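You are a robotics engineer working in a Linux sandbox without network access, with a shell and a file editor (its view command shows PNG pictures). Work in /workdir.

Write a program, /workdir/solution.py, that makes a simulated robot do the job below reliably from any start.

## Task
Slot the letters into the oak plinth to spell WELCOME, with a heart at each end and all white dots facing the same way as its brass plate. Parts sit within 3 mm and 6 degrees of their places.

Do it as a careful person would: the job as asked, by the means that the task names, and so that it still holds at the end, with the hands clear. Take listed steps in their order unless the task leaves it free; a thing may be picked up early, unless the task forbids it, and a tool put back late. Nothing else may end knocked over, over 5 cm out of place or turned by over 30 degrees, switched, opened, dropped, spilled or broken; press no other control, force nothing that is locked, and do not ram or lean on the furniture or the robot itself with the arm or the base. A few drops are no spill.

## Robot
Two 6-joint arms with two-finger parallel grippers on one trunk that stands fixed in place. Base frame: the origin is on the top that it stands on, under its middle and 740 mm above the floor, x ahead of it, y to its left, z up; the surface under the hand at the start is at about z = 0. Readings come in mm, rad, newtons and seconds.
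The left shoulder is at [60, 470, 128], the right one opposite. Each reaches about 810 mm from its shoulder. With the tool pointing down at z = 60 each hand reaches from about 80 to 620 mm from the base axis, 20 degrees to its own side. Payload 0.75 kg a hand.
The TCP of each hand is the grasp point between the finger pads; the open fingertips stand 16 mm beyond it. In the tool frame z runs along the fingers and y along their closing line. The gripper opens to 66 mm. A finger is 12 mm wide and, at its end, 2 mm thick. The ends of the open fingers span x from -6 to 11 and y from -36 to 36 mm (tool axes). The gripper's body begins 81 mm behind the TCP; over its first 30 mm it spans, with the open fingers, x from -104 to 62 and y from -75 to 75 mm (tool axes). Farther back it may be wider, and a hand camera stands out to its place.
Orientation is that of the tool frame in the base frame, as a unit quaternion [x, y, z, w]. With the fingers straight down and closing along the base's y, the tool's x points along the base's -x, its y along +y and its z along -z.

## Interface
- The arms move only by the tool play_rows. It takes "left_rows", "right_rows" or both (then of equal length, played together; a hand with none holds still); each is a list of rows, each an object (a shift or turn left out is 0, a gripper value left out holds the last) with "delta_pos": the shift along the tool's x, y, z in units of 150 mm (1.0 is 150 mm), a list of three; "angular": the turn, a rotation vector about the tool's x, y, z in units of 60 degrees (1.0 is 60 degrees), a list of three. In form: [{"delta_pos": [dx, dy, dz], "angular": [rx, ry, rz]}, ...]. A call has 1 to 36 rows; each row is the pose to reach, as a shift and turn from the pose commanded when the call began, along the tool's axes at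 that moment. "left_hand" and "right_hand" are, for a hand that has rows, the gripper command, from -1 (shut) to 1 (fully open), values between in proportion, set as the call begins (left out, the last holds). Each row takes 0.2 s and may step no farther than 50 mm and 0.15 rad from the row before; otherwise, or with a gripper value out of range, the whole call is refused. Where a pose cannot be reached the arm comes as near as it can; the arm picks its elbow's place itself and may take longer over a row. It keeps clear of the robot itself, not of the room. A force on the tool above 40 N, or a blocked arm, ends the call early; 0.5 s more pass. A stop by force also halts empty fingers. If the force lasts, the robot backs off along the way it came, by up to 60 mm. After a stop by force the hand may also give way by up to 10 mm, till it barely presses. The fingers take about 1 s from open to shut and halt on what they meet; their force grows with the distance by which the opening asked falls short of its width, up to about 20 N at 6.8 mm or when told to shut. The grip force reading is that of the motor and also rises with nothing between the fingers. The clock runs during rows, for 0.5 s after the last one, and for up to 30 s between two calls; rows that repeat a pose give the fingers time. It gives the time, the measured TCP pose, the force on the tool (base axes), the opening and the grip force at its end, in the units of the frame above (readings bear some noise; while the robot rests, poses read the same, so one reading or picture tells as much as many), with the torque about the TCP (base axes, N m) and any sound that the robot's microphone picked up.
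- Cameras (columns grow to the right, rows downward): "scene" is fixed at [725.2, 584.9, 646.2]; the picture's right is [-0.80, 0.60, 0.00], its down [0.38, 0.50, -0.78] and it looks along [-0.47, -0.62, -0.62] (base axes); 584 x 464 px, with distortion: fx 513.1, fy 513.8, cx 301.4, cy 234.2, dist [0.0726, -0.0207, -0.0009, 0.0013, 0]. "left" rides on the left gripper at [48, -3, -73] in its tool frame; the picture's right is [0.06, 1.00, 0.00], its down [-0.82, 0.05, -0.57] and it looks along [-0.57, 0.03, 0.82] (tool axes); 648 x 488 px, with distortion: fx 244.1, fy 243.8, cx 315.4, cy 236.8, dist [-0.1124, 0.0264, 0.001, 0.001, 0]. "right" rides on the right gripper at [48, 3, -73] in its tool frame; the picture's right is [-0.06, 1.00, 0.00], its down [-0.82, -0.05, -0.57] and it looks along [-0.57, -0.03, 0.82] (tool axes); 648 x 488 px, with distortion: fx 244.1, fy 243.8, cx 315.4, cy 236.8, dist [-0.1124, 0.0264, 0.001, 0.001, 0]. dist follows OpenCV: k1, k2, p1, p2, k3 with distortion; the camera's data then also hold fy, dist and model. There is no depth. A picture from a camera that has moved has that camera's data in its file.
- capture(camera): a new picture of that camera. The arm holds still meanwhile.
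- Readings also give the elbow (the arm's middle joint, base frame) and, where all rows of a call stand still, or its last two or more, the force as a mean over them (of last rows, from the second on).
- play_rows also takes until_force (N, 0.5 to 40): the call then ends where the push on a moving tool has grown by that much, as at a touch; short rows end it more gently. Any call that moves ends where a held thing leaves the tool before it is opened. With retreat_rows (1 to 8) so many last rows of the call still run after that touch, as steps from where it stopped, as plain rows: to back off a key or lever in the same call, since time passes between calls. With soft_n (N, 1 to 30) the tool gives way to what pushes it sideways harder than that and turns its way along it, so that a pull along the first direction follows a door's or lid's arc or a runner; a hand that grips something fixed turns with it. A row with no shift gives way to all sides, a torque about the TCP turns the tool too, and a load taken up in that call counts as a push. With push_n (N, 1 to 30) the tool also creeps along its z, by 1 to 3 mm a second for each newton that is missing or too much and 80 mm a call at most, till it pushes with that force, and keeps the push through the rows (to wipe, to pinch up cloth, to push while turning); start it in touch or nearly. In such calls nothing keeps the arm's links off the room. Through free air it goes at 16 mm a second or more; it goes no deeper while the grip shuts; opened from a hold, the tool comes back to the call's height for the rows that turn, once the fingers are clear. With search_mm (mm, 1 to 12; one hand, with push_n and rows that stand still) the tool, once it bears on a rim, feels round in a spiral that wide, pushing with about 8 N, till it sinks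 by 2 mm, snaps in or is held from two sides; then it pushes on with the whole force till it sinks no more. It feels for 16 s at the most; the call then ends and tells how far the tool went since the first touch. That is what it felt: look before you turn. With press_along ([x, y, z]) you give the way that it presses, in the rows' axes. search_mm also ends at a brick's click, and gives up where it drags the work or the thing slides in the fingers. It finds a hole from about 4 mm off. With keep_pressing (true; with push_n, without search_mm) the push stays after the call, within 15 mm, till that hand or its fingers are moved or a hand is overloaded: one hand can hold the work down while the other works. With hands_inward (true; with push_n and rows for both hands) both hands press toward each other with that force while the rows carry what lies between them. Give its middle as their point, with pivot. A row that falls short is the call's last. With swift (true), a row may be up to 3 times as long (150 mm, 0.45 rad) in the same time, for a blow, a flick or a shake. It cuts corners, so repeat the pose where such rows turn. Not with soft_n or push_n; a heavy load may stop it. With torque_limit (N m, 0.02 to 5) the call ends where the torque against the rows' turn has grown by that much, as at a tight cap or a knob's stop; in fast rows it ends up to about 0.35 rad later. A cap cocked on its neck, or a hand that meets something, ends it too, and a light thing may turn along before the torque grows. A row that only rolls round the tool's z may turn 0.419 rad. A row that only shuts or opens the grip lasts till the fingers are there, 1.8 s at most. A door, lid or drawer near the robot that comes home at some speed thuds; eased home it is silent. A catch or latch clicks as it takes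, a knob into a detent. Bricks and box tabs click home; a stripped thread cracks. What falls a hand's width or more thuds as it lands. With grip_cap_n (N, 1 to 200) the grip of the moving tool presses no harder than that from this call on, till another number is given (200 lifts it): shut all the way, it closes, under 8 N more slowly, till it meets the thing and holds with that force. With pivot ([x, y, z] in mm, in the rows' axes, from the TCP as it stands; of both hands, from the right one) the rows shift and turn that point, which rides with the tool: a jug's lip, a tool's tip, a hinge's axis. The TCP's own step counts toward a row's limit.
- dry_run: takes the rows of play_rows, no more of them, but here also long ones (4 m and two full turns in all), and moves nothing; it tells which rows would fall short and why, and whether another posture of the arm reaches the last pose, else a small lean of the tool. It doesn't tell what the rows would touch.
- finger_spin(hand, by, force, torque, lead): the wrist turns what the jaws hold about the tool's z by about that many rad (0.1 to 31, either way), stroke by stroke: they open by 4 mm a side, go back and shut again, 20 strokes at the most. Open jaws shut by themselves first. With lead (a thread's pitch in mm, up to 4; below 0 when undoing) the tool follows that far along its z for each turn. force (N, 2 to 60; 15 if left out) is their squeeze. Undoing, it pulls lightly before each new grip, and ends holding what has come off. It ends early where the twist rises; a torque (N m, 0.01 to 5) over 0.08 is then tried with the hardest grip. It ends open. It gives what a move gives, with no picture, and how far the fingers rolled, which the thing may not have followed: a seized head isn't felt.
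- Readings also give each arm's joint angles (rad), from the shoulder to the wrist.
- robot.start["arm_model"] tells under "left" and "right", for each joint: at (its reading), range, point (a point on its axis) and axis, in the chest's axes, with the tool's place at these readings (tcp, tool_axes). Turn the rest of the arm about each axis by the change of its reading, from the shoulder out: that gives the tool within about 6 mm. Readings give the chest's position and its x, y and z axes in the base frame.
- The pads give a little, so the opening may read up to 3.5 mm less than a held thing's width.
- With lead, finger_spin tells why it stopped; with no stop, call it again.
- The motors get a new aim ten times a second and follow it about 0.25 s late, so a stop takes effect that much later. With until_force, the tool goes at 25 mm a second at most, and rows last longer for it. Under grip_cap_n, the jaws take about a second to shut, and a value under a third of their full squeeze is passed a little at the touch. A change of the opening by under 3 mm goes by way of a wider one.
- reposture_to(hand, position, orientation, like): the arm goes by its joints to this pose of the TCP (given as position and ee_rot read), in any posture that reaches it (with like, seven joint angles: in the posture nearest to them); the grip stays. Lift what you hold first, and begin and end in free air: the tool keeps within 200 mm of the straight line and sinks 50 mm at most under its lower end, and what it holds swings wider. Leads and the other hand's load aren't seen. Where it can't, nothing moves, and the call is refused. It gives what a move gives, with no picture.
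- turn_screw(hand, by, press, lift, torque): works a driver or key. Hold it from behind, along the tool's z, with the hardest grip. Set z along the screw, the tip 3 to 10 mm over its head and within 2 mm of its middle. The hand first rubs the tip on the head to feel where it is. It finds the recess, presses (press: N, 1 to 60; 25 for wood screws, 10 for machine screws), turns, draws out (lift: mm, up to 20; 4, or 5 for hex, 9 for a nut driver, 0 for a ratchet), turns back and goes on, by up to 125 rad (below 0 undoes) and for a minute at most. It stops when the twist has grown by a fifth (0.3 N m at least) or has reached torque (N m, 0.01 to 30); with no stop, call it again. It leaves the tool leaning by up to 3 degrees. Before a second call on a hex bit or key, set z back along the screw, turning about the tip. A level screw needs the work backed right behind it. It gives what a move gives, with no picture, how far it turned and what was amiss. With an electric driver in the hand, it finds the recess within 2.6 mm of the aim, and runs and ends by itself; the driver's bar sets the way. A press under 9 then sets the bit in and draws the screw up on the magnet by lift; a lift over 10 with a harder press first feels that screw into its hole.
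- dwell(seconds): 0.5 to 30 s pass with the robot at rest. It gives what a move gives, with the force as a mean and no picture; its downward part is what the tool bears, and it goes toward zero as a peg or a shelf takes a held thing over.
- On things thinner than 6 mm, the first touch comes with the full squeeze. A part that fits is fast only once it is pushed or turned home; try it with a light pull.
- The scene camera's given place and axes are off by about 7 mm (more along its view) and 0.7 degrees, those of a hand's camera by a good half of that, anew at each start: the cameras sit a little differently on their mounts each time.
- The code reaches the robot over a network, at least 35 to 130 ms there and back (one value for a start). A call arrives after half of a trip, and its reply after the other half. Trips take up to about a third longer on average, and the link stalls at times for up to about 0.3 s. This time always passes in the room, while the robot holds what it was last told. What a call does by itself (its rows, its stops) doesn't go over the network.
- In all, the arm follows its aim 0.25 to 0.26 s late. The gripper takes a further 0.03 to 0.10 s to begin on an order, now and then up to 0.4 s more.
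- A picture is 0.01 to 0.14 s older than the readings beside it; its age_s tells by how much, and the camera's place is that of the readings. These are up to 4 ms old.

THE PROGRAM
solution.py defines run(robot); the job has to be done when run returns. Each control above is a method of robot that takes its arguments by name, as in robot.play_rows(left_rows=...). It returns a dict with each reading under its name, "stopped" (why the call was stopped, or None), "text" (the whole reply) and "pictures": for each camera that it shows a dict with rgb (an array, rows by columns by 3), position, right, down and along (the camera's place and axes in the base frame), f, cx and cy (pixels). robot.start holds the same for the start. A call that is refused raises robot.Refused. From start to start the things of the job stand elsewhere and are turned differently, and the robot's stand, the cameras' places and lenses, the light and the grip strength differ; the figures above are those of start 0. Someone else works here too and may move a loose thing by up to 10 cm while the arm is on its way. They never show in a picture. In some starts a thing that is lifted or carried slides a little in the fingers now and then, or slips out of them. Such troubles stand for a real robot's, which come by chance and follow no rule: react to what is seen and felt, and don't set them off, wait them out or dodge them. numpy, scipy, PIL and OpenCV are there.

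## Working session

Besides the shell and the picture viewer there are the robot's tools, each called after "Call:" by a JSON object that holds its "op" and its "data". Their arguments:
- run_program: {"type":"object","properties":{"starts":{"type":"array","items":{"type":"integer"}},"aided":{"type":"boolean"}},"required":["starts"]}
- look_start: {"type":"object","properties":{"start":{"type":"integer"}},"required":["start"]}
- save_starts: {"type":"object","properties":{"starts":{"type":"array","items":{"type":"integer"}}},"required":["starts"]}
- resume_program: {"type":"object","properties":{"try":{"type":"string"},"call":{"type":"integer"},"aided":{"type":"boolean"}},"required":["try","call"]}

Start 0 reads:
clock: 0.0
left_position: [298.5, 191.6, 262.7]
left_ee_rot: [-0.001, 1.0, 0.004, -0.004]
left_wrist_force: [-0.3, 0.6, -0.6]
left_moment: [0.01, -0.03, -0.02]
left_opening: 66.0
left_finger_force: 0.1
left_joint angles: [0.862, 0.04, 0.0, 1.408, 0.0, 1.707, 0.862]
left_elbow: [106.3, 415.9, 425.1]
right_position: [338.5, -104.2, 219.6]
right_ee_rot: [-0.001, 1.0, -0.004, -0.003]
right_wrist_force: [0.3, 0.2, 0.1]
right_moment: [-0.03, 0.03, -0.03]
right_opening: 66.0
right_finger_force: 0.1
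right_joint angles: [0.92, 0.368, 0.0, 1.093, 0.0, 1.693, 0.918]
right_elbow: [158.8, -340.0, 386.0]
chest position: [0.2, 0.1, 128.0]
chest axes: [[1.0, 0.0004, 0.0], [-0.0004, 1.0, 0.0], [0.0, 0.0, 1.0]]
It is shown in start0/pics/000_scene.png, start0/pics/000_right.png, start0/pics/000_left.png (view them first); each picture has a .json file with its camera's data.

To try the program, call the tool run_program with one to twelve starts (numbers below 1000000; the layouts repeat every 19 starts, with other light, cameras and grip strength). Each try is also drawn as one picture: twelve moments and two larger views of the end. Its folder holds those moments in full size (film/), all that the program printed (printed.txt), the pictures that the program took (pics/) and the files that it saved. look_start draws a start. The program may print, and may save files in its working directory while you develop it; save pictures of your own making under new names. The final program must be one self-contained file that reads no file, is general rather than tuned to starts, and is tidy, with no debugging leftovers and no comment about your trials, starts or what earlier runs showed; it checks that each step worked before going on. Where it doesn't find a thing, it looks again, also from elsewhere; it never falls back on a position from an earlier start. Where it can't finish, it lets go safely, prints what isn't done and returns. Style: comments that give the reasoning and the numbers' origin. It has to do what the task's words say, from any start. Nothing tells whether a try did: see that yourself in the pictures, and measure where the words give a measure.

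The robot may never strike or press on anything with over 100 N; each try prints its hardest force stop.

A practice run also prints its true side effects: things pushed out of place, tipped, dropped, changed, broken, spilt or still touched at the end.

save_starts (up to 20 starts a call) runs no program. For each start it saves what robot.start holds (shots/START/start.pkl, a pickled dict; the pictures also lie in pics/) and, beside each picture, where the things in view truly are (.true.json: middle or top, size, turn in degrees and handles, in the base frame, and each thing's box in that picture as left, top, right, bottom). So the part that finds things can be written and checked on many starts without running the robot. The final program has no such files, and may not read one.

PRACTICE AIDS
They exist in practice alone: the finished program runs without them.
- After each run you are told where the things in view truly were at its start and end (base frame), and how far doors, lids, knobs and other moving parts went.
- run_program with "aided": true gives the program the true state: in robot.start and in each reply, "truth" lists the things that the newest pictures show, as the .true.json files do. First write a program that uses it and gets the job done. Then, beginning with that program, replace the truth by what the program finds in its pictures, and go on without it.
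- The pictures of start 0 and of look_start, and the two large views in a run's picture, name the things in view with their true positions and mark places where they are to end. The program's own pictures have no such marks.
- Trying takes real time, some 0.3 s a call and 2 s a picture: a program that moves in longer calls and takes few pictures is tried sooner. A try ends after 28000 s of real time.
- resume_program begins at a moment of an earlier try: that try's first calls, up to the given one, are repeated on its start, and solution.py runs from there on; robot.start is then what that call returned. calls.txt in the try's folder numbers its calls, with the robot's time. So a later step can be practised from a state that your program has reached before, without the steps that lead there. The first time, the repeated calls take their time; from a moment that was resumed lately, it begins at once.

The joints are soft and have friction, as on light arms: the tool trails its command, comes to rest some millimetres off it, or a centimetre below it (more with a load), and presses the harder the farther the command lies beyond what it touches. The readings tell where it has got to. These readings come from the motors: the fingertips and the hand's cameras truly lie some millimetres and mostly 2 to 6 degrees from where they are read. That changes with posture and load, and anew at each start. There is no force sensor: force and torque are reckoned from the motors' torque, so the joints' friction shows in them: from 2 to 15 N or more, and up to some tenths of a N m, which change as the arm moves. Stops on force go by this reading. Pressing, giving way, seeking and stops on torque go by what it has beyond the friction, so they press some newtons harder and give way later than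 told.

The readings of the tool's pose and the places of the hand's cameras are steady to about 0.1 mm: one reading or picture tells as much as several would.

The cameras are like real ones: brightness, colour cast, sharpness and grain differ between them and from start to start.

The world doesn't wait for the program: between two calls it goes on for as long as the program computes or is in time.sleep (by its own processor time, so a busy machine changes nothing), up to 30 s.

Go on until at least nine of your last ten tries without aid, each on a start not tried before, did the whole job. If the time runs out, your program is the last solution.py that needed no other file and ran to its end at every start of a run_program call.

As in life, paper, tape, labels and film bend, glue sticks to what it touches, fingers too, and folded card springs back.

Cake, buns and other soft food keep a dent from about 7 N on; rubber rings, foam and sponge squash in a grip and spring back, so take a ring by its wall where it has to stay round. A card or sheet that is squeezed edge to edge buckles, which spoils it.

```bash
cd /workdir; ls -laR . | head -50; cat start0/pics/*.json; nproc; python3 -c "import cv2, numpy, scipy; print(cv2.__version__, numpy.__version__, scipy.__version__)"
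```

```text
.:
total 16
drwxr-xr-x  4 agent agent 4096 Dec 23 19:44 .
drwxr-xr-x 22 root  root  4096 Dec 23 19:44 ..
drwxr-xr-x  2 agent agent 4096 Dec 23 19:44 pics
drwxr-xr-x  3 agent agent 4096 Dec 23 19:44 start0

./pics:
total 8
drwxr-xr-x 2 agent agent 4096 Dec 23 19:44 .
drwxr-xr-x 4 agent agent 4096 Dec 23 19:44 ..

./start0:
total 12
drwxr-xr-x 3 agent agent 4096 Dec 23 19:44 .
drwxr-xr-x 4 agent agent 4096 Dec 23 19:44 ..
drwxr-xr-x 2 agent agent 4096 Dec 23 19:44 pics

./start0/pics:
total 1200
drwxr-xr-x 2 agent agent   4096 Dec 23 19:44 .
drwxr-xr-x 3 agent agent   4096 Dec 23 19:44 ..
-rw-r--r-- 1 agent agent    270 Jan  1  1970 000_left.json
-rw-r--r-- 1 agent agent 408756 Jan  1  1970 000_left.png
-rw-r--r-- 1 agent agent    274 Jan  1  1970 000_right.json
-rw-r--r-- 1 agent agent 418754 Jan  1  1970 000_right.png
-rw-r--r-- 1 agent agent    273 Jan  1  1970 000_scene.json
-rw-r--r-- 1 agent agent 375808 Jan  1  1970 000_scene.png
{"position": [251.3, 188.3, 336.4], "right": [-0.0609, 0.9981, 0.0089], "down": [0.8213, 0.0451, 0.5687], "along": [0.5672, 0.042, -0.8226], "f": 244.1, "cx": 315.4, "cy": 236.8, "fy": 243.8, "dist": [-0.1124, 0.0264, 0.001, 0.001, 0], "model": "radial", "age_s": 0.023}{"position": [291.4, -100.7, 292.8], "right": [0.0575, 0.9983, -0.0104], "down": [0.8202, -0.0413, 0.5706], "along": [0.5692, -0.0413, -0.8212], "f": 244.1, "cx": 315.4, "cy": 236.8, "fy": 243.8, "dist": [-0.1124, 0.0264, 0.001, 0.001, 0], "model": "radial", "age_s": 0.019}{"position": [725.2, 584.9, 646.2], "right": [-0.7975, 0.6034, 0.0], "down": [0.3765, 0.4977, -0.7814], "along": [-0.4715, -0.6231, -0.624], "f": 513.1, "cx": 301.4, "cy": 234.2, "fy": 513.8, "dist": [0.0726, -0.0207, -0.0009, 0.0013, 0], "model": "radial", "age_s": 0.017}2
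4.12.0 2.3.5 1.16.1
```

View /workdir/start0/pics/000_scene.png

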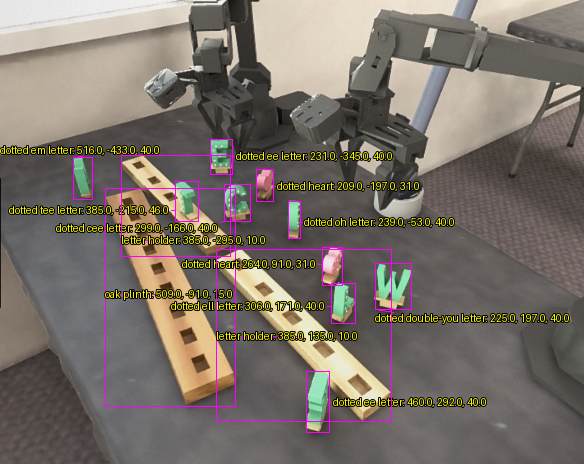

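View /workdir/start0/pics/000_right.png

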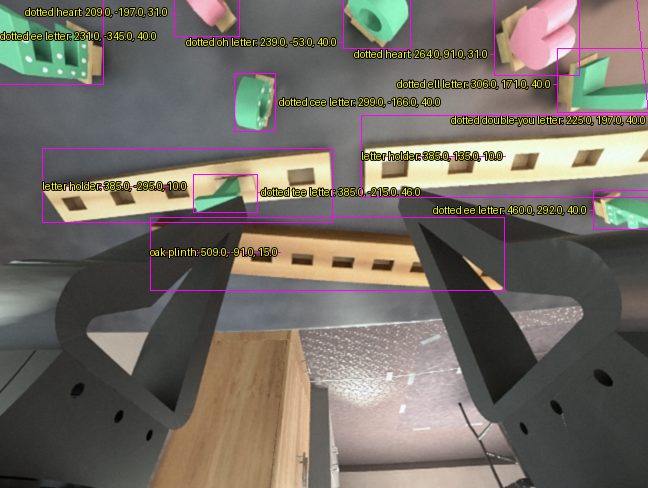

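View /workdir/start0/pics/000_left.png

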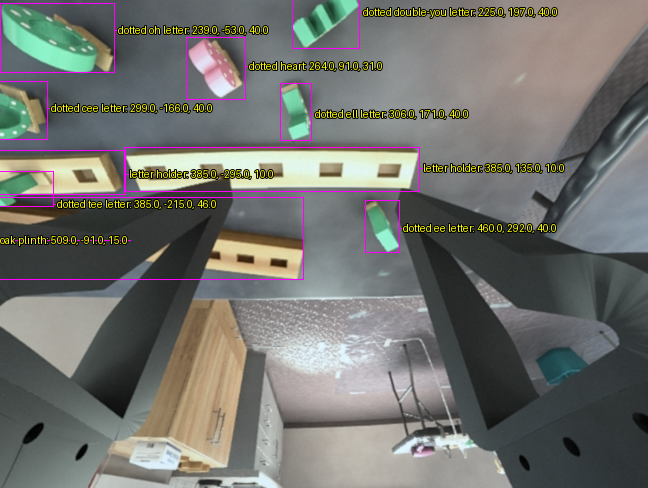

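Call:
{"op": "save_starts", "data": {"starts": [0,1,2,3,4,5,6,7,8,9,10,11,12,13,14,15,16,17,18]}}

```text
shots/0: start.pkl, pics/000_scene.true.json, pics/000_right.true.json, pics/000_left.true.json
shots/1: start.pkl, pics/000_scene.true.json, pics/000_right.true.json, pics/000_left.true.json
shots/2: start.pkl, pics/000_scene.true.json, pics/000_right.true.json, pics/000_left.true.json
shots/3: start.pkl, pics/000_scene.true.json, pics/000_right.true.json, pics/000_left.true.json
shots/4: start.pkl, pics/000_scene.true.json, pics/000_right.true.json, pics/000_left.true.json
shots/5: start.pkl, pics/000_scene.true.json, pics/000_right.true.json, pics/000_left.true.json
shots/6: start.pkl, pics/000_scene.true.json, pics/000_right.true.json, pics/000_left.true.json
shots/7: start.pkl, pics/000_scene.true.json, pics/000_right.true.json, pics/000_left.true.json
shots/8: start.pkl, pics/000_scene.true.json, pics/000_right.true.json, pics/000_left.true.json
shots/9: start.pkl, pics/000_scene.true.json, pics/000_right.true.json, pics/000_left.true.json
shots/10: start.pkl, pics/000_scene.true.json, pics/000_right.true.json, pics/000_left.true.json
shots/11: start.pkl, pics/000_scene.true.json, pics/000_right.true.json, pics/000_left.true.json
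shots/12: start.pkl, pics/000_scene.true.json, pics/000_right.true.json, pics/000_left.true.json
shots/13: start.pkl, pics/000_scene.true.json, pics/000_right.true.json, pics/000_left.true.json
shots/14: start.pkl, pics/000_scene.true.json, pics/000_right.true.json, pics/000_left.true.json
shots/15: start.pkl, pics/000_scene.true.json, pics/000_right.true.json, pics/000_left.true.json
shots/16: start.pkl, pics/000_scene.true.json, pics/000_right.true.json, pics/000_left.true.json
shots/17: start.pkl, pics/000_scene.true.json, pics/000_right.true.json, pics/000_left.true.json
shots/18: start.pkl, pics/000_scene.true.json, pics/000_right.true.json, pics/000_left.true.json
```

```bash
cd /workdir; ls -la shots/0 shots/0/pics; cat shots/0/pics/000_scene.true.json; python3 -c "
import pickle
s=pickle.load(open('shots/0/start.pkl','rb'))
for k,v in s.items():
    if k=='pictures':
        for c,p in v.items(): print(c,{a:(b if a!='rgb' else b.shape) for a,b in p.items()})
    else: print(k,repr(v))
"
```

```text
shots/0:
total 2664
drwxr-xr-x  3 agent agent    4096 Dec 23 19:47 .
drwxr-xr-x 21 agent agent    4096 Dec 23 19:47 ..
drwxr-xr-x  2 agent agent    4096 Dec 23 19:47 pics
-rw-r--r--  1 agent agent 2715256 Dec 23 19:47 start.pkl

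shots/0/pics:
total 1204
drwxr-xr-x 2 agent agent   4096 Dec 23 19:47 .
drwxr-xr-x 3 agent agent   4096 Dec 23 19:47 ..
-rw-r--r-- 1 agent agent    270 Jan  1  1970 000_left.json
-rw-r--r-- 1 agent agent 406000 Jan  1  1970 000_left.png
-rw-r--r-- 1 agent agent   2146 Jan  1  1970 000_left.true.json
-rw-r--r-- 1 agent agent    274 Jan  1  1970 000_right.json
-rw-r--r-- 1 agent agent 414686 Jan  1  1970 000_right.png
-rw-r--r-- 1 agent agent   2208 Jan  1  1970 000_right.true.json
-rw-r--r-- 1 agent agent    273 Jan  1  1970 000_scene.json
-rw-r--r-- 1 agent agent 371535 Jan  1  1970 000_scene.png
-rw-r--r-- 1 agent agent   2243 Jan  1  1970 000_scene.true.json
{"time_s": 0.0, "things": [{"name": "oak plinth", "centre": [509.0, -91.0, 15.0], "size": [530.0, 72.0, 30.0], "yaw": 80.0, "tilt": 0, "foot_top_z": [0.0, 30.0], "box": [105, 188, 235, 406]}, {"name": "dotted heart", "centre": [209.0, -197.0, 31.0], "size": [49.0, 18.0, 63.0], "yaw": 31.0, "tilt": 0, "foot_top_z": [0.0, 63.0], "box": [256, 169, 273, 201]}, {"name": "dotted double-you letter", "centre": [225.0, 197.0, 40.0], "size": [52.0, 18.0, 79.0], "yaw": -56.0, "tilt": 0, "foot_top_z": [0.0, 79.0], "box": [375, 263, 411, 309]}, {"name": "dotted ee letter", "centre": [231.0, -345.0, 40.0], "size": [48.0, 18.0, 79.0], "yaw": 146.0, "tilt": 0, "foot_top_z": [0.0, 79.0], "box": [210, 139, 232, 174]}, {"name": "dotted ell letter", "centre": [306.0, 171.0, 40.0], "size": [48.0, 18.0, 79.0], "yaw": -160.0, "tilt": 0, "foot_top_z": [0.0, 79.0], "box": [331, 283, 355, 323]}, {"name": "dotted cee letter", "centre": [299.0, -166.0, 40.0], "size": [48.0, 18.0, 79.0], "yaw": 160.0, "tilt": 0, "foot_top_z": [0.0, 79.0], "box": [224, 184, 250, 221]}, {"name": "dotted oh letter", "centre": [239.0, -53.0, 40.0], "size": [48.0,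 18.0, 79.0], "yaw": -132.0, "tilt": 0, "foot_top_z": [0.0, 79.0], "box": [288, 201, 300, 238]}, {"name": "dotted em letter", "centre": [516.0, -433.0, 40.0], "size": [48.0, 18.0, 79.0], "yaw": 71.0, "tilt": 0, "foot_top_z": [0.0, 79.0], "box": [73, 157, 92, 199]}, {"name": "dotted ee letter", "centre": [460.0, 292.0, 40.0], "size": [48.0, 18.0, 79.0], "yaw": 36.0, "tilt": 0, "foot_top_z": [0.0, 79.0], "box": [306, 371, 329, 432]}, {"name": "dotted heart", "centre": [264.0, 91.0, 31.0], "size": [49.0, 18.0, 63.0], "yaw": -152.0, "tilt": 0, "foot_top_z": [0.0, 63.0], "box": [322, 247, 342, 285]}, {"name": "dotted tee letter", "centre": [385.0, -215.0, 46.0], "size": [48.0, 18.0, 79.0], "yaw": 90.0, "tilt": 0, "foot_top_z": [6.0, 85.0], "box": [175, 181, 198, 221]}, {"name": "letter holder", "centre": [385.0, 135.0, 10.0], "size": [390.0, 52.0, 20.0], "yaw": 90.0, "tilt": 0, "foot_top_z": [0.0, 20.0], "box": [216, 249, 391, 421]}, {"name": "letter holder", "centre": [385.0, -295.0, 10.0], "size": [390.0, 52.0, 20.0], "yaw": 90.0, "tilt": 0, "foot_top_z": [0.0, 20.0], "box": [121, 155, 230, 256]}]}stopped None
text 'clock: 0.0\nleft_position: [298.5, 191.6, 262.7]\nleft_ee_rot: [-0.001, 1.0, 0.004, -0.004]\nleft_wrist_force: [-0.3, 0.6, -0.6]\nleft_moment: [0.01, -0.03, -0.02]\nleft_opening: 66.0\nleft_finger_force: 0.1\nleft_joint angles: [0.862, 0.04, 0.0, 1.408, 0.0, 1.707, 0.862]\nleft_elbow: [106.3, 415.9, 425.1]\nright_position: [338.5, -104.2, 219.6]\nright_ee_rot: [-0.001, 1.0, -0.004, -0.003]\nright_wrist_force: [0.3, 0.2, 0.1]\nright_moment: [-0.03, 0.03, -0.03]\nright_opening: 66.0\nright_finger_force: 0.1\nright_joint angles: [0.92, 0.368, 0.0, 1.093, 0.0, 1.693, 0.918]\nright_elbow: [158.8, -340.0, 386.0]\nchest position: [0.2, 0.1, 128.0]\nchest axes: [[1.0, 0.0004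, 0.0], [-0.0004, 1.0, 0.0], [0.0, 0.0, 1.0]]'
clock 0.0
left_position [298.5, 191.6, 262.7]
left_ee_rot [-0.001, 1.0, 0.004, -0.004]
left_wrist_force [-0.3, 0.6, -0.6]
left_moment [0.01, -0.03, -0.02]
left_opening 66.0
left_finger_force 0.1
left_joint angles [0.862, 0.04, 0.0, 1.408, 0.0, 1.707, 0.862]
left_elbow [106.3, 415.9, 425.1]
right_position [338.5, -104.2, 219.6]
right_ee_rot [-0.001, 1.0, -0.004, -0.003]
right_wrist_force [0.3, 0.2, 0.1]
right_moment [-0.03, 0.03, -0.03]
right_opening 66.0
right_finger_force 0.1
right_joint angles [0.92, 0.368, 0.0, 1.093, 0.0, 1.693, 0.918]
right_elbow [158.8, -340.0, 386.0]
chest position [0.2, 0.1, 128.0]
chest axes [[1.0, 0.0004, 0.0], [-0.0004, 1.0, 0.0], [0.0, 0.0, 1.0]]
scene {'position': array([725.2, 584.9, 646.2]), 'right': array([-0.7975,  0.6034,  0.    ]), 'down': array([ 0.3765,  0.4977, -0.7814]), 'along': array([-0.4715, -0.6231, -0.624 ]), 'f': 513.1, 'cx': 301.4, 'cy': 234.2, 'fy': 513.8, 'dist': array([ 0.0726, -0.0207, -0.0009,  0.0013,  0.    ]), 'model': 'radial', 'age_s': 0.017, 'rgb': (464, 584, 3)}
right {'position': array([ 291.4, -100.7,  292.8]), 'right': array([ 0.0575,  0.9983, -0.0104]), 'down': array([ 0.8202, -0.0413,  0.5706]), 'along': array([ 0.5692, -0.0413, -0.8212]), 'f': 244.1, 'cx': 315.4, 'cy': 236.8, 'fy': 243.8, 'dist': array([-0.1124,  0.0264,  0.001 ,  0.001 ,  0.    ]), 'model': 'radial', 'age_s': 0.019, 'rgb': (488, 648, 3)}
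left {'position': array([251.3, 188.3, 336.4]), 'right': array([-0.0609,  0.9981,  0.0089]), 'down': array([0.8213, 0.0451, 0.5687]), 'along': array([ 0.5672,  0.042 , -0.8226]), 'f': 244.1, 'cx': 315.4, 'cy': 236.8, 'fy': 243.8, 'dist': array([-0.1124,  0.0264,  0.001 ,  0.001 ,  0.    ]), 'model': 'radial', 'age_s': 0.023, 'rgb': (488, 648, 3)}
arm_model {'left': {'at': [0.86219, 0.03962, 0.0, 1.40778, 0.0007, 1.70641, 0.86202], 'range': [[-3.05433, 3.05433], [-1.81514, 1.22173], [0.0, 0.0], [0.03491, 3.10669], [-3.05433, 3.05433], [-1.8326, 2.19911], [-3.05433, 3.05433]], 'point': [[60.0, 470.0, -48.0], [60.0, 470.0, 0.0], [60.0, 470.0, 0.0], [106.5, 415.8, 297.4], [235.6, 265.1, 322.1], [300.2, 189.8, 334.4], [299.3, 190.7, 229.6]], 'axis': [[0.0, 0.0, -1.0], [0.7592, 0.6508, 0.0], [0.0, 0.0, 0.0], [0.7592, 0.6508, 0.0], [-0.6459, 0.7534, -0.1231], [0.7593, 0.6508, -0.0006], [0.0084, -0.0088, 0.9999]], 'slides': [False, False, False, False, False, False, False], 'tcp': [298.6, 191.5, 134.7], 'tool_axes': [[-1.0, -0.0006, 0.0076], [-0.0006, 1.0, 0.0088], [-0.0076, 0.0088, -0.9999]]}, 'right': {'at': [0.92014, 0.36879, 0.0, 1.09188, -0.0007, 1.69227, 0.91769], 'range': [[-3.05433, 3.05433], [-1.81514, 1.22173], [0.0, 0.0], [0.03491, 3.10669], [-3.05433, 3.05433], [-1.8326, 2.19911], [-3.05433, 3.05433]], 'point': [[60.0, -470.0, -48.0], [60.0, -470.0, 0.0], [60.0, -470.0, 0.0], [159.1, -339.7, 258.4], [279.5, -181.6, 280.4], [339.7, -102.5, 291.4], [339.1, -103.5, 186.6]], 'axis': [[0.0, 0.0, 1.0], [-0.7957, 0.6057, 0.0], [0.0, 0.0, 0.0], [-0.7957, 0.6057, 0.0], [0.602, 0.7909, 0.1099], [-0.7957, 0.6057, -0.0007], [-0.0063, -0.0095, -0.9999]], 'slides': [False, False, False, False, False, False, False], 'tcp': [338.6, -104.4, 91.6], 'tool_axes': [[-1.0, -0.0016, 0.0056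], [-0.0016, 1.0, -0.0094], [-0.0056, -0.0095, -0.9999]]}}
```

```bash
cd /workdir; python3 -c "
import json,pickle,numpy as np
for i in range(19):
    s=pickle.load(open(f'shots/{i}/start.pkl','rb'))
    T={}
    for c in ['scene','left','right']:
        for t in json.load(open(f'shots/{i}/pics/000_{c}.true.json'))['things']:
            T[(t['name'],tuple(t['centre']))]=t
    print('==',i,s['left_position'],s['right_position'],s['pictures']['scene']['position'],s['pictures']['scene']['along'],s['pictures']['scene']['f'],s['pictures']['scene']['rgb'].shape,s['pictures']['left']['f'],s['pictures']['left']['rgb'].shape, s['chest position'])
    for k,t in T.items(): print('   ',t['name'],t['centre'],t['size'],t['yaw'],t['tilt'],{a:b for a,b in t.items() if a not in ('name','centre','size','yaw','tilt','box','foot_top_z')} or '')
"
```

```text
== 0 [298.5, 191.6, 262.7] [338.5, -104.2, 219.6] [725.2 584.9 646.2] [-0.4715 -0.6231 -0.624 ] 513.1 (464, 584, 3) 244.1 (488, 648, 3) [0.2, 0.1, 128.0]
    oak plinth [509.0, -91.0, 15.0] [530.0, 72.0, 30.0] 80.0 0 
    dotted heart [209.0, -197.0, 31.0] [49.0, 18.0, 63.0] 31.0 0 
    dotted double-you letter [225.0, 197.0, 40.0] [52.0, 18.0, 79.0] -56.0 0 
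    dotted ee letter [231.0, -345.0, 40.0] [48.0, 18.0, 79.0] 146.0 0 
    dotted ell letter [306.0, 171.0, 40.0] [48.0, 18.0, 79.0] -160.0 0 
    dotted cee letter [299.0, -166.0, 40.0] [48.0, 18.0, 79.0] 160.0 0 
    dotted oh letter [239.0, -53.0, 40.0] [48.0, 18.0, 79.0] -132.0 0 
    dotted em letter [516.0, -433.0, 40.0] [48.0, 18.0, 79.0] 71.0 0 
    dotted ee letter [460.0, 292.0, 40.0] [48.0, 18.0, 79.0] 36.0 0 
    dotted heart [264.0, 91.0, 31.0] [49.0, 18.0, 63.0] -152.0 0 
    dotted tee letter [385.0, -215.0, 46.0] [48.0, 18.0, 79.0] 90.0 0 
    letter holder [385.0, 135.0, 10.0] [390.0, 52.0, 20.0] 90.0 0 
    letter holder [385.0, -295.0, 10.0] [390.0, 52.0, 20.0] 90.0 0 
== 1 [325.9, 139.2, 220.8] [337.8, -105.6, 219.3] [999.9 614.5 813.9] [-0.6101 -0.5448 -0.5753] 623.5 (464, 584, 3) 244.1 (488, 648, 3) [-0.1, 0.1, 128.0]
    oak plinth [414.0, -113.0, 15.0] [530.0, 72.0, 30.0] 92.0 0 
    dotted heart [333.0, -378.0, 31.0] [49.0, 18.0, 63.0] 87.0 0 
    dotted double-you letter [378.0, 213.0, 40.0] [52.0, 18.0, 79.0] -104.0 0 
    dotted ee letter [382.0, -427.0, 40.0] [48.0, 18.0, 79.0] 59.0 0 
    dotted ell letter [218.0, -34.0, 40.0] [48.0, 18.0, 79.0] -79.0 0 
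    dotted cee letter [224.0, -169.0, 40.0] [48.0, 18.0, 79.0] 53.0 0 
    dotted oh letter [220.0, -101.0, 40.0] [48.0, 18.0, 79.0] 105.0 0 
    dotted em letter [361.0, -519.0, 40.0] [48.0, 18.0, 79.0] -30.0 0 
    dotted ee letter [200.0, 189.0, 40.0] [48.0, 18.0, 79.0] 122.0 0 
    dotted heart [285.0, 5.0, 37.0] [49.0, 18.0, 63.0] 90.0 0 
    letter holder [285.0, 85.0, 10.0] [390.0, 52.0, 20.0] 90.0 0 
    dotted tee letter [285.0, -265.0, 46.0] [48.0, 18.0, 79.0] 90.0 0 
    letter holder [285.0, -345.0, 10.0] [390.0, 52.0, 20.0] 90.0 0 
== 2 [335.5, 250.3, 267.8] [351.6, -42.8, 219.8] [ 746.9 -360.6  927. ] [-0.4418  0.3231 -0.8369] 418.6 (464, 584, 3) 244.1 (488, 648, 3) [-0.2, 0.0, 127.9]
    oak plinth [506.0, -69.0, 15.0] [530.0, 72.0, 30.0] -96.0 0 
    dotted heart [244.0, -197.0, 31.0] [49.0, 18.0, 63.0] 138.0 0 
    dotted double-you letter [218.0, 272.0, 40.0] [52.0, 18.0, 79.0] -165.0 0 
    dotted ee letter [241.0, -350.0, 40.0] [48.0, 18.0, 79.0] 173.0 0 
    dotted ell letter [240.0, 204.0, 40.0] [48.0, 18.0, 79.0] 166.0 0 
    dotted cee letter [290.0, -89.0, 40.0] [48.0, 18.0, 79.0] 25.0 0 
    dotted oh letter [395.0, -14.0, 46.0] [48.0, 18.0, 79.0] 97.0 0 
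    dotted em letter [469.0, -422.0, 40.0] [48.0, 18.0, 79.0] -126.0 0 
    dotted ee letter [303.0, 406.0, 40.0] [48.0, 18.0, 79.0] -56.0 0 
    dotted heart [231.0, 44.0, 31.0] [49.0, 18.0, 63.0] 136.0 0 
    dotted tee letter [335.0, -215.0, 46.0] [48.0, 18.0, 79.0] 90.0 0 
    letter holder [376.0, 145.0, 10.0] [390.0, 52.0, 20.0] 97.0 0 
    letter holder [335.0, -295.0, 10.0] [390.0, 52.0, 20.0] 90.0 0 
== 3 [354.3, 222.3, 220.6] [330.6, -127.5, 220.0] [958.   96.3 651.8] [-0.7957 -0.2265 -0.5618] 521.3 (464, 584, 3) 244.1 (488, 648, 3) [0.3, -0.1, 128.0]
    oak plinth [437.0, -123.0, 15.0] [530.0, 72.0, 30.0] 97.0 0 
    dotted heart [117.0, -193.0, 31.0] [49.0, 18.0, 63.0] -161.0 0 
    dotted double-you letter [401.0, 197.0, 40.0] [52.0, 18.0, 79.0] -75.0 0 
    dotted ee letter [374.0, -435.0, 9.0] [48.0, 18.0, 79.0] 63.0 90 
    dotted ell letter [82.0, 58.0, 40.0] [48.0, 18.0, 79.0] 76.0 0 
    dotted cee letter [285.0, -185.0, 46.0] [48.0, 18.0, 79.0] 90.0 0 
    dotted oh letter [192.0, -57.0, 23.0] [48.0, 18.0, 79.0] 175.0 93 
    dotted em letter [175.0, -328.0, 40.0] [48.0, 18.0, 79.0] -157.0 0 
    dotted ee letter [215.0, 262.0, 9.0] [48.0, 18.0, 79.0] -115.0 90 
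    dotted heart [126.0, -96.0, 31.0] [49.0, 18.0, 63.0] 43.0 0 
    dotted tee letter [285.0, -265.0, 46.0] [48.0, 18.0, 79.0] 90.0 0 
    letter holder [295.0, 96.0, 10.0] [390.0, 52.0, 20.0] 87.0 0 
    letter holder [285.0, -345.0, 10.0] [390.0, 52.0, 20.0] 90.0 0 
== 4 [303.4, 288.3, 329.5] [290.0, -3.1, 218.7] [ 62.7 513.  861.5] [ 0.2098 -0.5427 -0.8133] 602.0 (464, 584, 3) 244.1 (488, 648, 3) [-0.1, 0.0, 127.9]
    oak plinth [448.0, -32.0, 15.0] [530.0, 72.0, 30.0] 88.0 0 
    dotted heart [201.0, -185.0, 31.0] [49.0, 18.0, 63.0] 135.0 0 
    dotted double-you letter [203.0, 251.0, 40.0] [52.0, 18.0, 79.0] 104.0 0 
    dotted ee letter [222.0, -354.0, 40.0] [48.0, 18.0, 79.0] 36.0 0 
    dotted ell letter [191.0, 115.0, 40.0] [48.0, 18.0, 79.0] -127.0 0 
    dotted cee letter [188.0, -121.0, 40.0] [48.0, 18.0, 79.0] 113.0 0 
    dotted oh letter [192.0, 33.0, 23.0] [48.0, 18.0, 79.0] -14.0 92 
    dotted em letter [155.0, -286.0, 40.0] [48.0, 18.0, 79.0] 81.0 0 
    dotted ee letter [475.0, 304.0, 40.0] [48.0, 18.0, 79.0] -142.0 0 
    dotted heart [362.0, 79.0, 31.0] [49.0, 18.0, 63.0] 39.0 0 
    dotted tee letter [285.0, -165.0, 46.0] [48.0, 18.0, 79.0] 90.0 0 
    letter holder [285.0, 185.0, 10.0] [390.0, 52.0, 20.0] 90.0 0 
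    letter holder [285.0, -245.0, 10.0] [390.0, 52.0, 20.0] 90.0 0 
== 5 [381.1, 245.1, 221.5] [280.8, -74.4, 263.5] [ 907.4 -221.4  928.4] [-0.5208  0.0938 -0.8485] 493.4 (464, 584, 3) 244.1 (488, 648, 3) [-0.1, 0.0, 128.1]
    oak plinth [558.0, -174.0, 15.0] [530.0, 72.0, 30.0] 109.0 0 
    dotted heart [272.0, -347.0, 31.0] [49.0, 18.0, 63.0] -13.0 0 
    dotted double-you letter [493.0, 254.0, 25.0] [52.0, 18.0, 79.0] 177.0 88 
    dotted ee letter [312.0, -497.0, 22.0] [48.0, 18.0, 79.0] -131.0 95 
    dotted ell letter [305.0, 129.0, 9.0] [48.0, 18.0, 79.0] -106.0 90 
    dotted cee letter [316.0, -270.0, 40.0] [48.0, 18.0, 79.0] -145.0 0 
    dotted oh letter [333.0, -43.0, 40.0] [48.0, 18.0, 79.0] 113.0 0 
    dotted em letter [236.0, -507.0, 40.0] [48.0, 18.0, 79.0] -173.0 0 
    dotted ee letter [248.0, 199.0, 40.0] [48.0, 18.0, 79.0] 131.0 0 
    dotted heart [395.0, 9.0, 37.0] [49.0, 18.0, 63.0] 91.0 0 
    letter holder [394.0, 89.0, 10.0] [390.0, 52.0, 20.0] 91.0 0 
    dotted tee letter [393.0, -277.0, 46.0] [48.0, 18.0, 79.0] 90.0 0 
    letter holder [393.0, -357.0, 10.0] [390.0, 52.0, 20.0] 90.0 0 
== 6 [330.2, 129.6, 267.2] [321.9, -146.0, 219.9] [ 990.5 -191.3  702.2] [-0.7525  0.1181 -0.6479] 444.8 (464, 584, 3) 244.1 (488, 648, 3) [-0.0, -0.0, 128.0]
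    oak plinth [511.0, -150.0, 15.0] [530.0, 72.0, 30.0] 92.0 0 
    dotted heart [278.0, -281.0, 31.0] [49.0, 18.0, 63.0] 66.0 0 
    dotted double-you letter [518.0, 220.0, 40.0] [52.0, 18.0, 79.0] -6.0 0 
    dotted ee letter [229.0, -322.0, 40.0] [48.0, 18.0, 79.0] -81.0 0 
    dotted ell letter [151.0, 27.0, 40.0] [48.0, 18.0, 79.0] -94.0 0 
    dotted cee letter [301.0, -202.0, 40.0] [48.0, 18.0, 79.0] -142.0 0 
    dotted oh letter [334.0, -28.0, 40.0] [48.0, 18.0, 79.0] 91.0 0 
    dotted em letter [234.0, -528.0, 40.0] [48.0, 18.0, 79.0] -73.0 0 
    dotted ee letter [285.0, 243.0, 9.0] [48.0, 18.0, 79.0] 58.0 90 
    dotted heart [265.0, -75.0, 31.0] [49.0, 18.0, 63.0] 144.0 0 
    dotted tee letter [385.0, -265.0, 46.0] [48.0, 18.0, 79.0] 90.0 0 
    letter holder [385.0, 85.0, 10.0] [390.0, 52.0, 20.0] 90.0 0 
    letter holder [385.0, -345.0, 10.0] [390.0, 52.0, 20.0] 90.0 0 
== 7 [373.5, 253.3, 220.8] [273.1, -97.2, 276.9] [1058.2  -83.8  725.7] [-0.7559  0.0592 -0.652 ] 518.9 (464, 584, 3) 244.1 (488, 648, 3) [-0.1, -0.0, 128.2]
    oak plinth [533.0, -131.0, 15.0] [530.0, 72.0, 30.0] 86.0 0 
    dotted heart [282.0, -251.0, 31.0] [49.0, 18.0, 63.0] 23.0 0 
    dotted double-you letter [489.0, 198.0, 40.0] [52.0, 18.0, 79.0] -55.0 0 
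    dotted ee letter [260.0, -400.0, 40.0] [48.0, 18.0, 79.0] 6.0 0 
    dotted ell letter [287.0, 55.0, 22.0] [48.0, 18.0, 79.0] -144.0 95 
    dotted cee letter [245.0, -78.0, 40.0] [48.0, 18.0, 79.0] 87.0 0 
    dotted oh letter [304.0, 22.0, 40.0] [48.0, 18.0, 79.0] 116.0 0 
    dotted em letter [208.0, -448.0, 40.0] [48.0, 18.0, 79.0] -151.0 0 
    dotted ee letter [441.0, 356.0, 40.0] [48.0, 18.0, 79.0] 133.0 0 
    dotted heart [449.0, 42.0, 31.0] [49.0, 18.0, 63.0] 92.0 0 
    letter holder [385.0, 85.0, 10.0] [390.0, 52.0, 20.0] 90.0 0 
    dotted tee letter [385.0, -265.0, 46.0] [48.0, 18.0, 79.0] 90.0 0 
    letter holder [385.0, -345.0, 10.0] [390.0, 52.0, 20.0] 90.0 0 
== 8 [301.5, 186.3, 293.0] [397.2, -469.9, 291.6] [944.8 126.7 631. ] [-0.7568 -0.2744 -0.5933] 478.3 (464, 584, 3) 244.1 (488, 648, 3) [-0.1, -0.1, 127.9]
    oak plinth [339.0, -82.0, 15.0] [530.0, 72.0, 30.0] 89.0 0 
    dotted heart [101.0, -247.0, 31.0] [49.0, 18.0, 63.0] -101.0 0 
    dotted double-you letter [210.0, 257.0, 40.0] [52.0, 18.0, 79.0] 88.0 0 
    dotted ee letter [99.0, -350.0, 40.0] [48.0, 18.0, 79.0] 94.0 0 
    dotted ell letter [146.0, 107.0, 40.0] [48.0, 18.0, 79.0] 150.0 0 
    dotted cee letter [167.0, -106.0, 40.0] [48.0, 18.0, 79.0] -15.0 0 
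    dotted oh letter [99.0, -65.0, 40.0] [48.0, 18.0, 79.0] -18.0 0 
    dotted em letter [154.0, -344.0, 40.0] [48.0, 18.0, 79.0] 160.0 0 
    dotted ee letter [462.0, 264.0, 40.0] [48.0, 18.0, 79.0] -150.0 0 
    dotted heart [241.0, 61.0, 37.0] [49.0, 18.0, 63.0] 88.0 0 
    letter holder [244.0, 141.0, 10.0] [390.0, 52.0, 20.0] 88.0 0 
    letter holder [235.0, -295.0, 10.0] [390.0, 52.0, 20.0] 90.0 0 
    dotted tee letter [235.0, -215.0, 46.0] [48.0, 18.0, 79.0] 90.0 0 
== 9 [369.9, 195.6, 220.4] [340.7, -98.5, 219.4] [813.2 383.2 721.7] [-0.4577 -0.5079 -0.7298] 556.2 (464, 584, 3) 244.1 (488, 648, 3) [0.0, 0.1, 128.1]
    oak plinth [531.0, -141.0, 15.0] [530.0, 72.0, 30.0] 105.0 0 
    dotted heart [261.0, -267.0, 37.0] [49.0, 18.0, 63.0] 84.0 0 
    dotted double-you letter [567.0, 200.0, 40.0] [52.0, 18.0, 79.0] 153.0 0 
    dotted ee letter [376.0, -284.0, 40.0] [48.0, 18.0, 79.0] 61.0 0 
    dotted ell letter [239.0, -18.0, 40.0] [48.0, 18.0, 79.0] 40.0 0 
    dotted cee letter [392.0, -211.0, 40.0] [48.0, 18.0, 79.0] 106.0 0 
    dotted oh letter [319.0, -8.0, 40.0] [48.0, 18.0, 79.0] 48.0 0 
    dotted em letter [522.0, -503.0, 40.0] [48.0, 18.0, 79.0] 150.0 0 
    dotted ee letter [467.0, 192.0, 40.0] [48.0, 18.0, 79.0] -106.0 0 
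    dotted heart [385.0, 5.0, 37.0] [49.0, 18.0, 63.0] 90.0 0 
    dotted tee letter [269.0, -188.0, 46.0] [48.0, 18.0, 79.0] 84.0 0 
    letter holder [385.0, 85.0, 10.0] [390.0, 52.0, 20.0] 90.0 0 
    letter holder [261.0, -267.0, 10.0] [390.0, 52.0, 20.0] 84.0 0 
== 10 [312.3, 168.8, 276.5] [284.8, -56.7, 266.8] [ 659.7 -646.8  784.8] [-0.2927  0.5701 -0.7676] 463.5 (464, 584, 3) 244.1 (488, 648, 3) [-0.1, 0.0, 128.0]
    oak plinth [529.0, -134.0, 15.0] [530.0, 72.0, 30.0] 85.0 0 
    dotted heart [269.0, -211.0, 31.0] [49.0, 18.0, 63.0] -92.0 0 
    dotted double-you letter [544.0, 233.0, 40.0] [52.0, 18.0, 79.0] 5.0 0 
    dotted ee letter [225.0, -327.0, 40.0] [48.0, 18.0, 79.0] 145.0 0 
    dotted ell letter [450.0, 145.0, 9.0] [48.0, 18.0, 79.0] -35.0 90 
    dotted cee letter [329.0, -224.0, 40.0] [48.0, 18.0, 79.0] 79.0 0 
    dotted oh letter [274.0, -65.0, 40.0] [48.0, 18.0, 79.0] -15.0 0 
    dotted em letter [268.0, -439.0, 40.0] [48.0, 18.0, 79.0] 105.0 0 
    dotted ee letter [259.0, 271.0, 40.0] [48.0, 18.0, 79.0] 148.0 0 
    dotted heart [333.0, -33.0, 24.0] [49.0, 18.0, 63.0] -99.0 89 
    letter holder [379.0, 65.0, 10.0] [390.0, 52.0, 20.0] 88.0 0 
    dotted tee letter [385.0, -265.0, 46.0] [48.0, 18.0, 79.0] 90.0 0 
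    letter holder [385.0, -345.0, 10.0] [390.0, 52.0, 20.0] 90.0 0 
== 11 [326.0, 137.7, 220.5] [338.2, -106.7, 252.3] [ 942.8 -292.4  729.6] [-0.7088  0.1584 -0.6874] 496.5 (464, 584, 3) 244.1 (488, 648, 3) [-0.1, -0.0, 127.8]
    oak plinth [491.0, -92.0, 15.0] [530.0, 72.0, 30.0] 80.0 0 
    dotted heart [240.0, -306.0, 24.0] [49.0, 18.0, 63.0] -163.0 89 
    dotted double-you letter [214.0, 112.0, 40.0] [52.0, 18.0, 79.0] -68.0 0 
    dotted ee letter [547.0, -401.0, 40.0] [48.0, 18.0, 79.0] 4.0 0 
    dotted ell letter [351.0, 155.0, 46.0] [48.0, 18.0, 79.0] 90.0 0 
    dotted cee letter [246.0, -257.0, 9.0] [48.0, 18.0, 79.0] 99.0 90 
    dotted oh letter [263.0, -101.0, 40.0] [48.0, 18.0, 79.0] 67.0 0 
    dotted em letter [215.0, -453.0, 40.0] [48.0, 18.0, 79.0] -74.0 0 
    dotted ee letter [163.0, 136.0, 40.0] [48.0, 18.0, 79.0] 69.0 0 
    dotted heart [270.0, 16.0, 31.0] [49.0, 18.0, 63.0] 157.0 0 
    letter holder [351.0, 155.0, 10.0] [390.0, 52.0, 20.0] 90.0 0 
    dotted tee letter [335.0, -215.0, 46.0] [48.0, 18.0, 79.0] 90.0 0 
    letter holder [335.0, -295.0, 10.0] [390.0, 52.0, 20.0] 90.0 0 
== 12 [357.7, 217.3, 221.5] [278.7, -78.4, 257.8] [967.8 278.9 680.9] [-0.722  -0.3209 -0.613 ] 494.0 (464, 584, 3) 244.1 (488, 648, 3) [0.0, 0.0, 128.0]
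    oak plinth [479.0, -99.0, 15.0] [530.0, 72.0, 30.0] 82.0 0 
    dotted heart [175.0, -201.0, 31.0] [49.0, 18.0, 63.0] 115.0 0 
    dotted double-you letter [507.0, 238.0, 40.0] [52.0, 18.0, 79.0] -123.0 0 
    dotted ee letter [268.0, -308.0, 40.0] [48.0, 18.0, 79.0] -23.0 0 
    dotted ell letter [229.0, 178.0, 40.0] [48.0, 18.0, 79.0] -53.0 0 
    dotted cee letter [261.0, -242.0, 40.0] [48.0, 18.0, 79.0] -49.0 0 
    dotted oh letter [222.0, -72.0, 40.0] [48.0, 18.0, 79.0] 168.0 0 
    dotted em letter [227.0, -491.0, 40.0] [48.0, 18.0, 79.0] -149.0 0 
    dotted ee letter [377.0, 376.0, 40.0] [48.0, 18.0, 79.0] 86.0 0 
    dotted heart [219.0, 81.0, 31.0] [49.0, 18.0, 63.0] 3.0 0 
    letter holder [335.0, 135.0, 10.0] [390.0, 52.0, 20.0] 90.0 0 
    dotted tee letter [335.0, -215.0, 46.0] [48.0, 18.0, 79.0] 90.0 0 
    letter holder [335.0, -295.0, 10.0] [390.0, 52.0, 20.0] 90.0 0 
== 13 [366.3, 201.7, 221.3] [343.4, -87.6, 220.2] [ 815.1 -512.7  683.9] [-0.5605  0.4762 -0.6775] 479.5 (464, 584, 3) 244.1 (488, 648, 3) [-0.2, 0.0, 128.0]
    oak plinth [477.0, -83.0, 15.0] [530.0, 72.0, 30.0] 92.0 0 
    dotted heart [189.0, -229.0, 31.0] [49.0, 18.0, 63.0] 133.0 0 
    dotted double-you letter [344.0, 195.0, 46.0] [52.0, 18.0, 79.0] 91.0 0 
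    dotted ee letter [228.0, -307.0, 40.0] [48.0, 18.0, 79.0] -112.0 0 
    dotted ell letter [239.0, 77.0, 40.0] [48.0, 18.0, 79.0] 62.0 0 
    dotted cee letter [241.0, -123.0, 40.0] [48.0, 18.0, 79.0] 152.0 0 
    dotted oh letter [348.0, -45.0, 46.0] [48.0, 18.0, 79.0] 91.0 0 
    dotted em letter [403.0, -390.0, 40.0] [48.0, 18.0, 79.0] 12.0 0 
    dotted ee letter [227.0, 316.0, 40.0] [48.0, 18.0, 79.0] 134.0 0 
    dotted heart [213.0, 1.0, 31.0] [49.0, 18.0, 63.0] -37.0 0 
    dotted tee letter [335.0, -215.0, 46.0] [48.0, 18.0, 79.0] 90.0 0 
    letter holder [345.0, 115.0, 10.0] [390.0, 52.0, 20.0] 91.0 0 
    letter holder [335.0, -295.0, 10.0] [390.0, 52.0, 20.0] 90.0 0 
== 14 [366.1, 418.1, 292.0] [289.6, -10.3, 218.7] [ 616.6 -554.8  830.8] [-0.3844  0.5035 -0.7738] 412.9 (464, 584, 3) 244.1 (488, 648, 3) [0.1, 0.1, 127.9]
    oak plinth [396.0, -33.0, 15.0] [530.0, 72.0, 30.0] 91.0 0 
    dotted heart [327.0, -268.0, 9.0] [49.0, 18.0, 63.0] 86.0 90 
    dotted double-you letter [54.0, 216.0, 40.0] [52.0, 18.0, 79.0] 95.0 0 
    dotted ee letter [181.0, -233.0, 40.0] [48.0, 18.0, 79.0] 102.0 0 
    dotted ell letter [189.0, 164.0, 40.0] [48.0, 18.0, 79.0] 165.0 0 
    dotted cee letter [169.0, -123.0, 40.0] [48.0, 18.0, 79.0] 63.0 0 
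    dotted oh letter [126.0, 13.0, 40.0] [48.0, 18.0, 79.0] 124.0 0 
    dotted em letter [391.0, -411.0, 24.0] [48.0, 18.0, 79.0] -4.0 90 
    dotted ee letter [303.0, 337.0, 40.0] [48.0, 18.0, 79.0] -79.0 0 
    dotted heart [298.0, 123.0, 37.0] [49.0, 18.0, 63.0] 99.0 0 
    dotted tee letter [260.0, -208.0, 46.0] [48.0, 18.0, 79.0] 96.0 0 
    letter holder [285.0, 203.0, 10.0] [390.0, 52.0, 20.0] 99.0 0 
    letter holder [269.0, -288.0, 10.0] [390.0, 52.0, 20.0] 96.0 0 
== 15 [295.3, 194.8, 283.5] [288.9, -28.8, 264.1] [1125.6  551.1  778.1] [-0.6632 -0.4973 -0.5594] 623.5 (464, 584, 3) 244.1 (488, 648, 3) [-0.2, 0.0, 128.1]
    oak plinth [500.0, -77.0, 15.0] [530.0, 72.0, 30.0] 83.0 0 
    dotted heart [284.0, -328.0, 31.0] [49.0, 18.0, 63.0] 59.0 0 
    dotted double-you letter [335.0, 215.0, 46.0] [52.0, 18.0, 79.0] 90.0 0 
    dotted ee letter [398.0, -379.0, 40.0] [48.0, 18.0, 79.0] -14.0 0 
    dotted ell letter [208.0, 182.0, 40.0] [48.0, 18.0, 79.0] -39.0 0 
    dotted cee letter [255.0, -123.0, 40.0] [48.0, 18.0, 79.0] -106.0 0 
    dotted oh letter [258.0, 26.0, 40.0] [48.0, 18.0, 79.0] -52.0 0 
    dotted em letter [465.0, -467.0, 40.0] [48.0, 18.0, 79.0] -4.0 0 
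    dotted ee letter [438.0, 240.0, 40.0] [48.0, 18.0, 79.0] 14.0 0 
    dotted heart [335.0, 55.0, 37.0] [49.0, 18.0, 63.0] 90.0 0 
    letter holder [335.0, 135.0, 10.0] [390.0, 52.0, 20.0] 90.0 0 
    dotted tee letter [335.0, -215.0, 46.0] [48.0, 18.0, 79.0] 90.0 0 
    letter holder [335.0, -295.0, 10.0] [390.0, 52.0, 20.0] 90.0 0 
== 16 [367.3, 200.2, 220.2] [346.2, -74.9, 218.8] [-297.7 -469.3  869.9] [ 0.5323  0.3897 -0.7516] 521.4 (464, 584, 3) 244.1 (488, 648, 3) [-0.0, 0.1, 128.0]
    oak plinth [376.0, -121.0, 15.0] [530.0, 72.0, 30.0] 94.0 0 
    dotted heart [128.0, -231.0, 31.0] [49.0, 18.0, 63.0] -129.0 0 
    dotted double-you letter [262.0, 204.0, 46.0] [52.0, 18.0, 79.0] 90.0 0 
    dotted ee letter [143.0, -377.0, 49.0] [48.0, 18.0, 79.0] -165.0 0 
    dotted ell letter [168.0, -57.0, 40.0] [48.0, 18.0, 79.0] -66.0 0 
    dotted cee letter [263.0, -146.0, 46.0] [48.0, 18.0, 79.0] 89.0 0 
    dotted oh letter [262.0, -36.0, 46.0] [48.0, 18.0, 79.0] 90.0 0 
    dotted em letter [375.0, -460.0, 40.0] [48.0, 18.0, 79.0] -34.0 0 
    dotted ee letter [127.0, 300.0, 40.0] [48.0, 18.0, 79.0] 101.0 0 
    dotted heart [262.0, 44.0, 37.0] [49.0, 18.0, 63.0] 90.0 0 
    dotted tee letter [262.0, -226.0, 46.0] [48.0, 18.0, 79.0] 89.0 0 
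    letter holder [262.0, 124.0, 10.0] [390.0, 52.0, 20.0] 90.0 0 
    letter holder [260.0, -306.0, 10.0] [390.0, 52.0, 20.0] 89.0 0 
== 17 [318.7, 154.4, 220.4] [327.9, -132.5, 219.9] [-154.4  321.8  924.3] [ 0.3997 -0.3646 -0.841 ] 558.1 (464, 584, 3) 244.1 (488, 648, 3) [-0.0, -0.0, 128.1]
    oak plinth [416.0, -74.0, 15.0] [530.0, 72.0, 30.0] 91.0 0 
    dotted heart [285.0, -295.0, 37.0] [49.0, 18.0, 63.0] 90.0 0 
    dotted double-you letter [170.0, 102.0, 40.0] [52.0, 18.0, 79.0] -21.0 0 
    dotted ee letter [85.0, -350.0, 40.0] [48.0, 18.0, 79.0] 170.0 0 
    dotted ell letter [104.0, 44.0, 40.0] [48.0, 18.0, 79.0] 148.0 0 
    dotted cee letter [340.0, -134.0, 40.0] [48.0, 18.0, 79.0] 101.0 0 
    dotted oh letter [233.0, -88.0, 40.0] [48.0, 18.0, 79.0] -85.0 0 
    dotted em letter [329.0, -543.0, 40.0] [48.0, 18.0, 79.0] -128.0 0 
    dotted ee letter [360.0, 266.0, 40.0] [48.0, 18.0, 79.0] -145.0 0 
    dotted heart [335.0, 70.0, 31.0] [49.0, 18.0, 63.0] 69.0 0 
    dotted tee letter [285.0, -215.0, 46.0] [48.0, 18.0, 79.0] 90.0 0 
    letter holder [285.0, 135.0, 10.0] [390.0, 52.0, 20.0] 90.0 0 
    letter holder [285.0, -295.0, 10.0] [390.0, 52.0, 20.0] 90.0 0 
== 18 [328.3, 134.4, 220.8] [334.2, -116.6, 221.2] [925.9 197.3 731.2] [-0.6642 -0.3346 -0.6685] 499.1 (464, 584, 3) 244.1 (488, 648, 3) [0.1, 0.1, 128.0]
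    oak plinth [533.0, -104.0, 15.0] [530.0, 72.0, 30.0] -96.0 0 
    dotted heart [385.0, -345.0, 37.0] [49.0, 18.0, 63.0] 90.0 0 
    dotted double-you letter [340.0, 168.0, 40.0] [52.0, 18.0, 79.0] 160.0 0 
    dotted ee letter [239.0, -273.0, 40.0] [48.0, 18.0, 79.0] 68.0 0 
    dotted ell letter [179.0, -79.0, 40.0] [48.0, 18.0, 79.0] -21.0 0 
    dotted cee letter [385.0, -185.0, 46.0] [48.0, 18.0, 79.0] 90.0 0 
    dotted oh letter [271.0, -103.0, 40.0] [48.0, 18.0, 79.0] 82.0 0 
    dotted em letter [537.0, -435.0, 40.0] [48.0, 18.0, 79.0] 91.0 0 
    dotted ee letter [256.0, 223.0, 40.0] [48.0, 18.0, 79.0] 43.0 0 
    dotted heart [413.0, 25.0, 37.0] [49.0, 18.0, 63.0] 87.0 0 
    dotted tee letter [385.0, -265.0, 46.0] [48.0, 18.0, 79.0] 90.0 0 
    letter holder [417.0, 105.0, 10.0] [390.0, 52.0, 20.0] 87.0 0 
    letter holder [385.0, -345.0, 10.0] [390.0, 52.0, 20.0] 90.0 0 
```

```bash
cd /workdir; mkdir -p v; python3 -c "
import cv2,numpy as np
ims=[cv2.resize(cv2.imread(f'shots/{i}/pics/000_scene.png'),(584,464)) for i in range(19)]
ims.append(ims[0]*0)
for k in range(0,20,6):
    a=ims[k:k+6]
    while len(a)<6: a.append(ims[0]*0)
    cv2.imwrite(f'v/scenes{k}.png',np.vstack([np.hstack(a[:3]),np.hstack(a[3:])]))
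"
```

```text
(no output)
```

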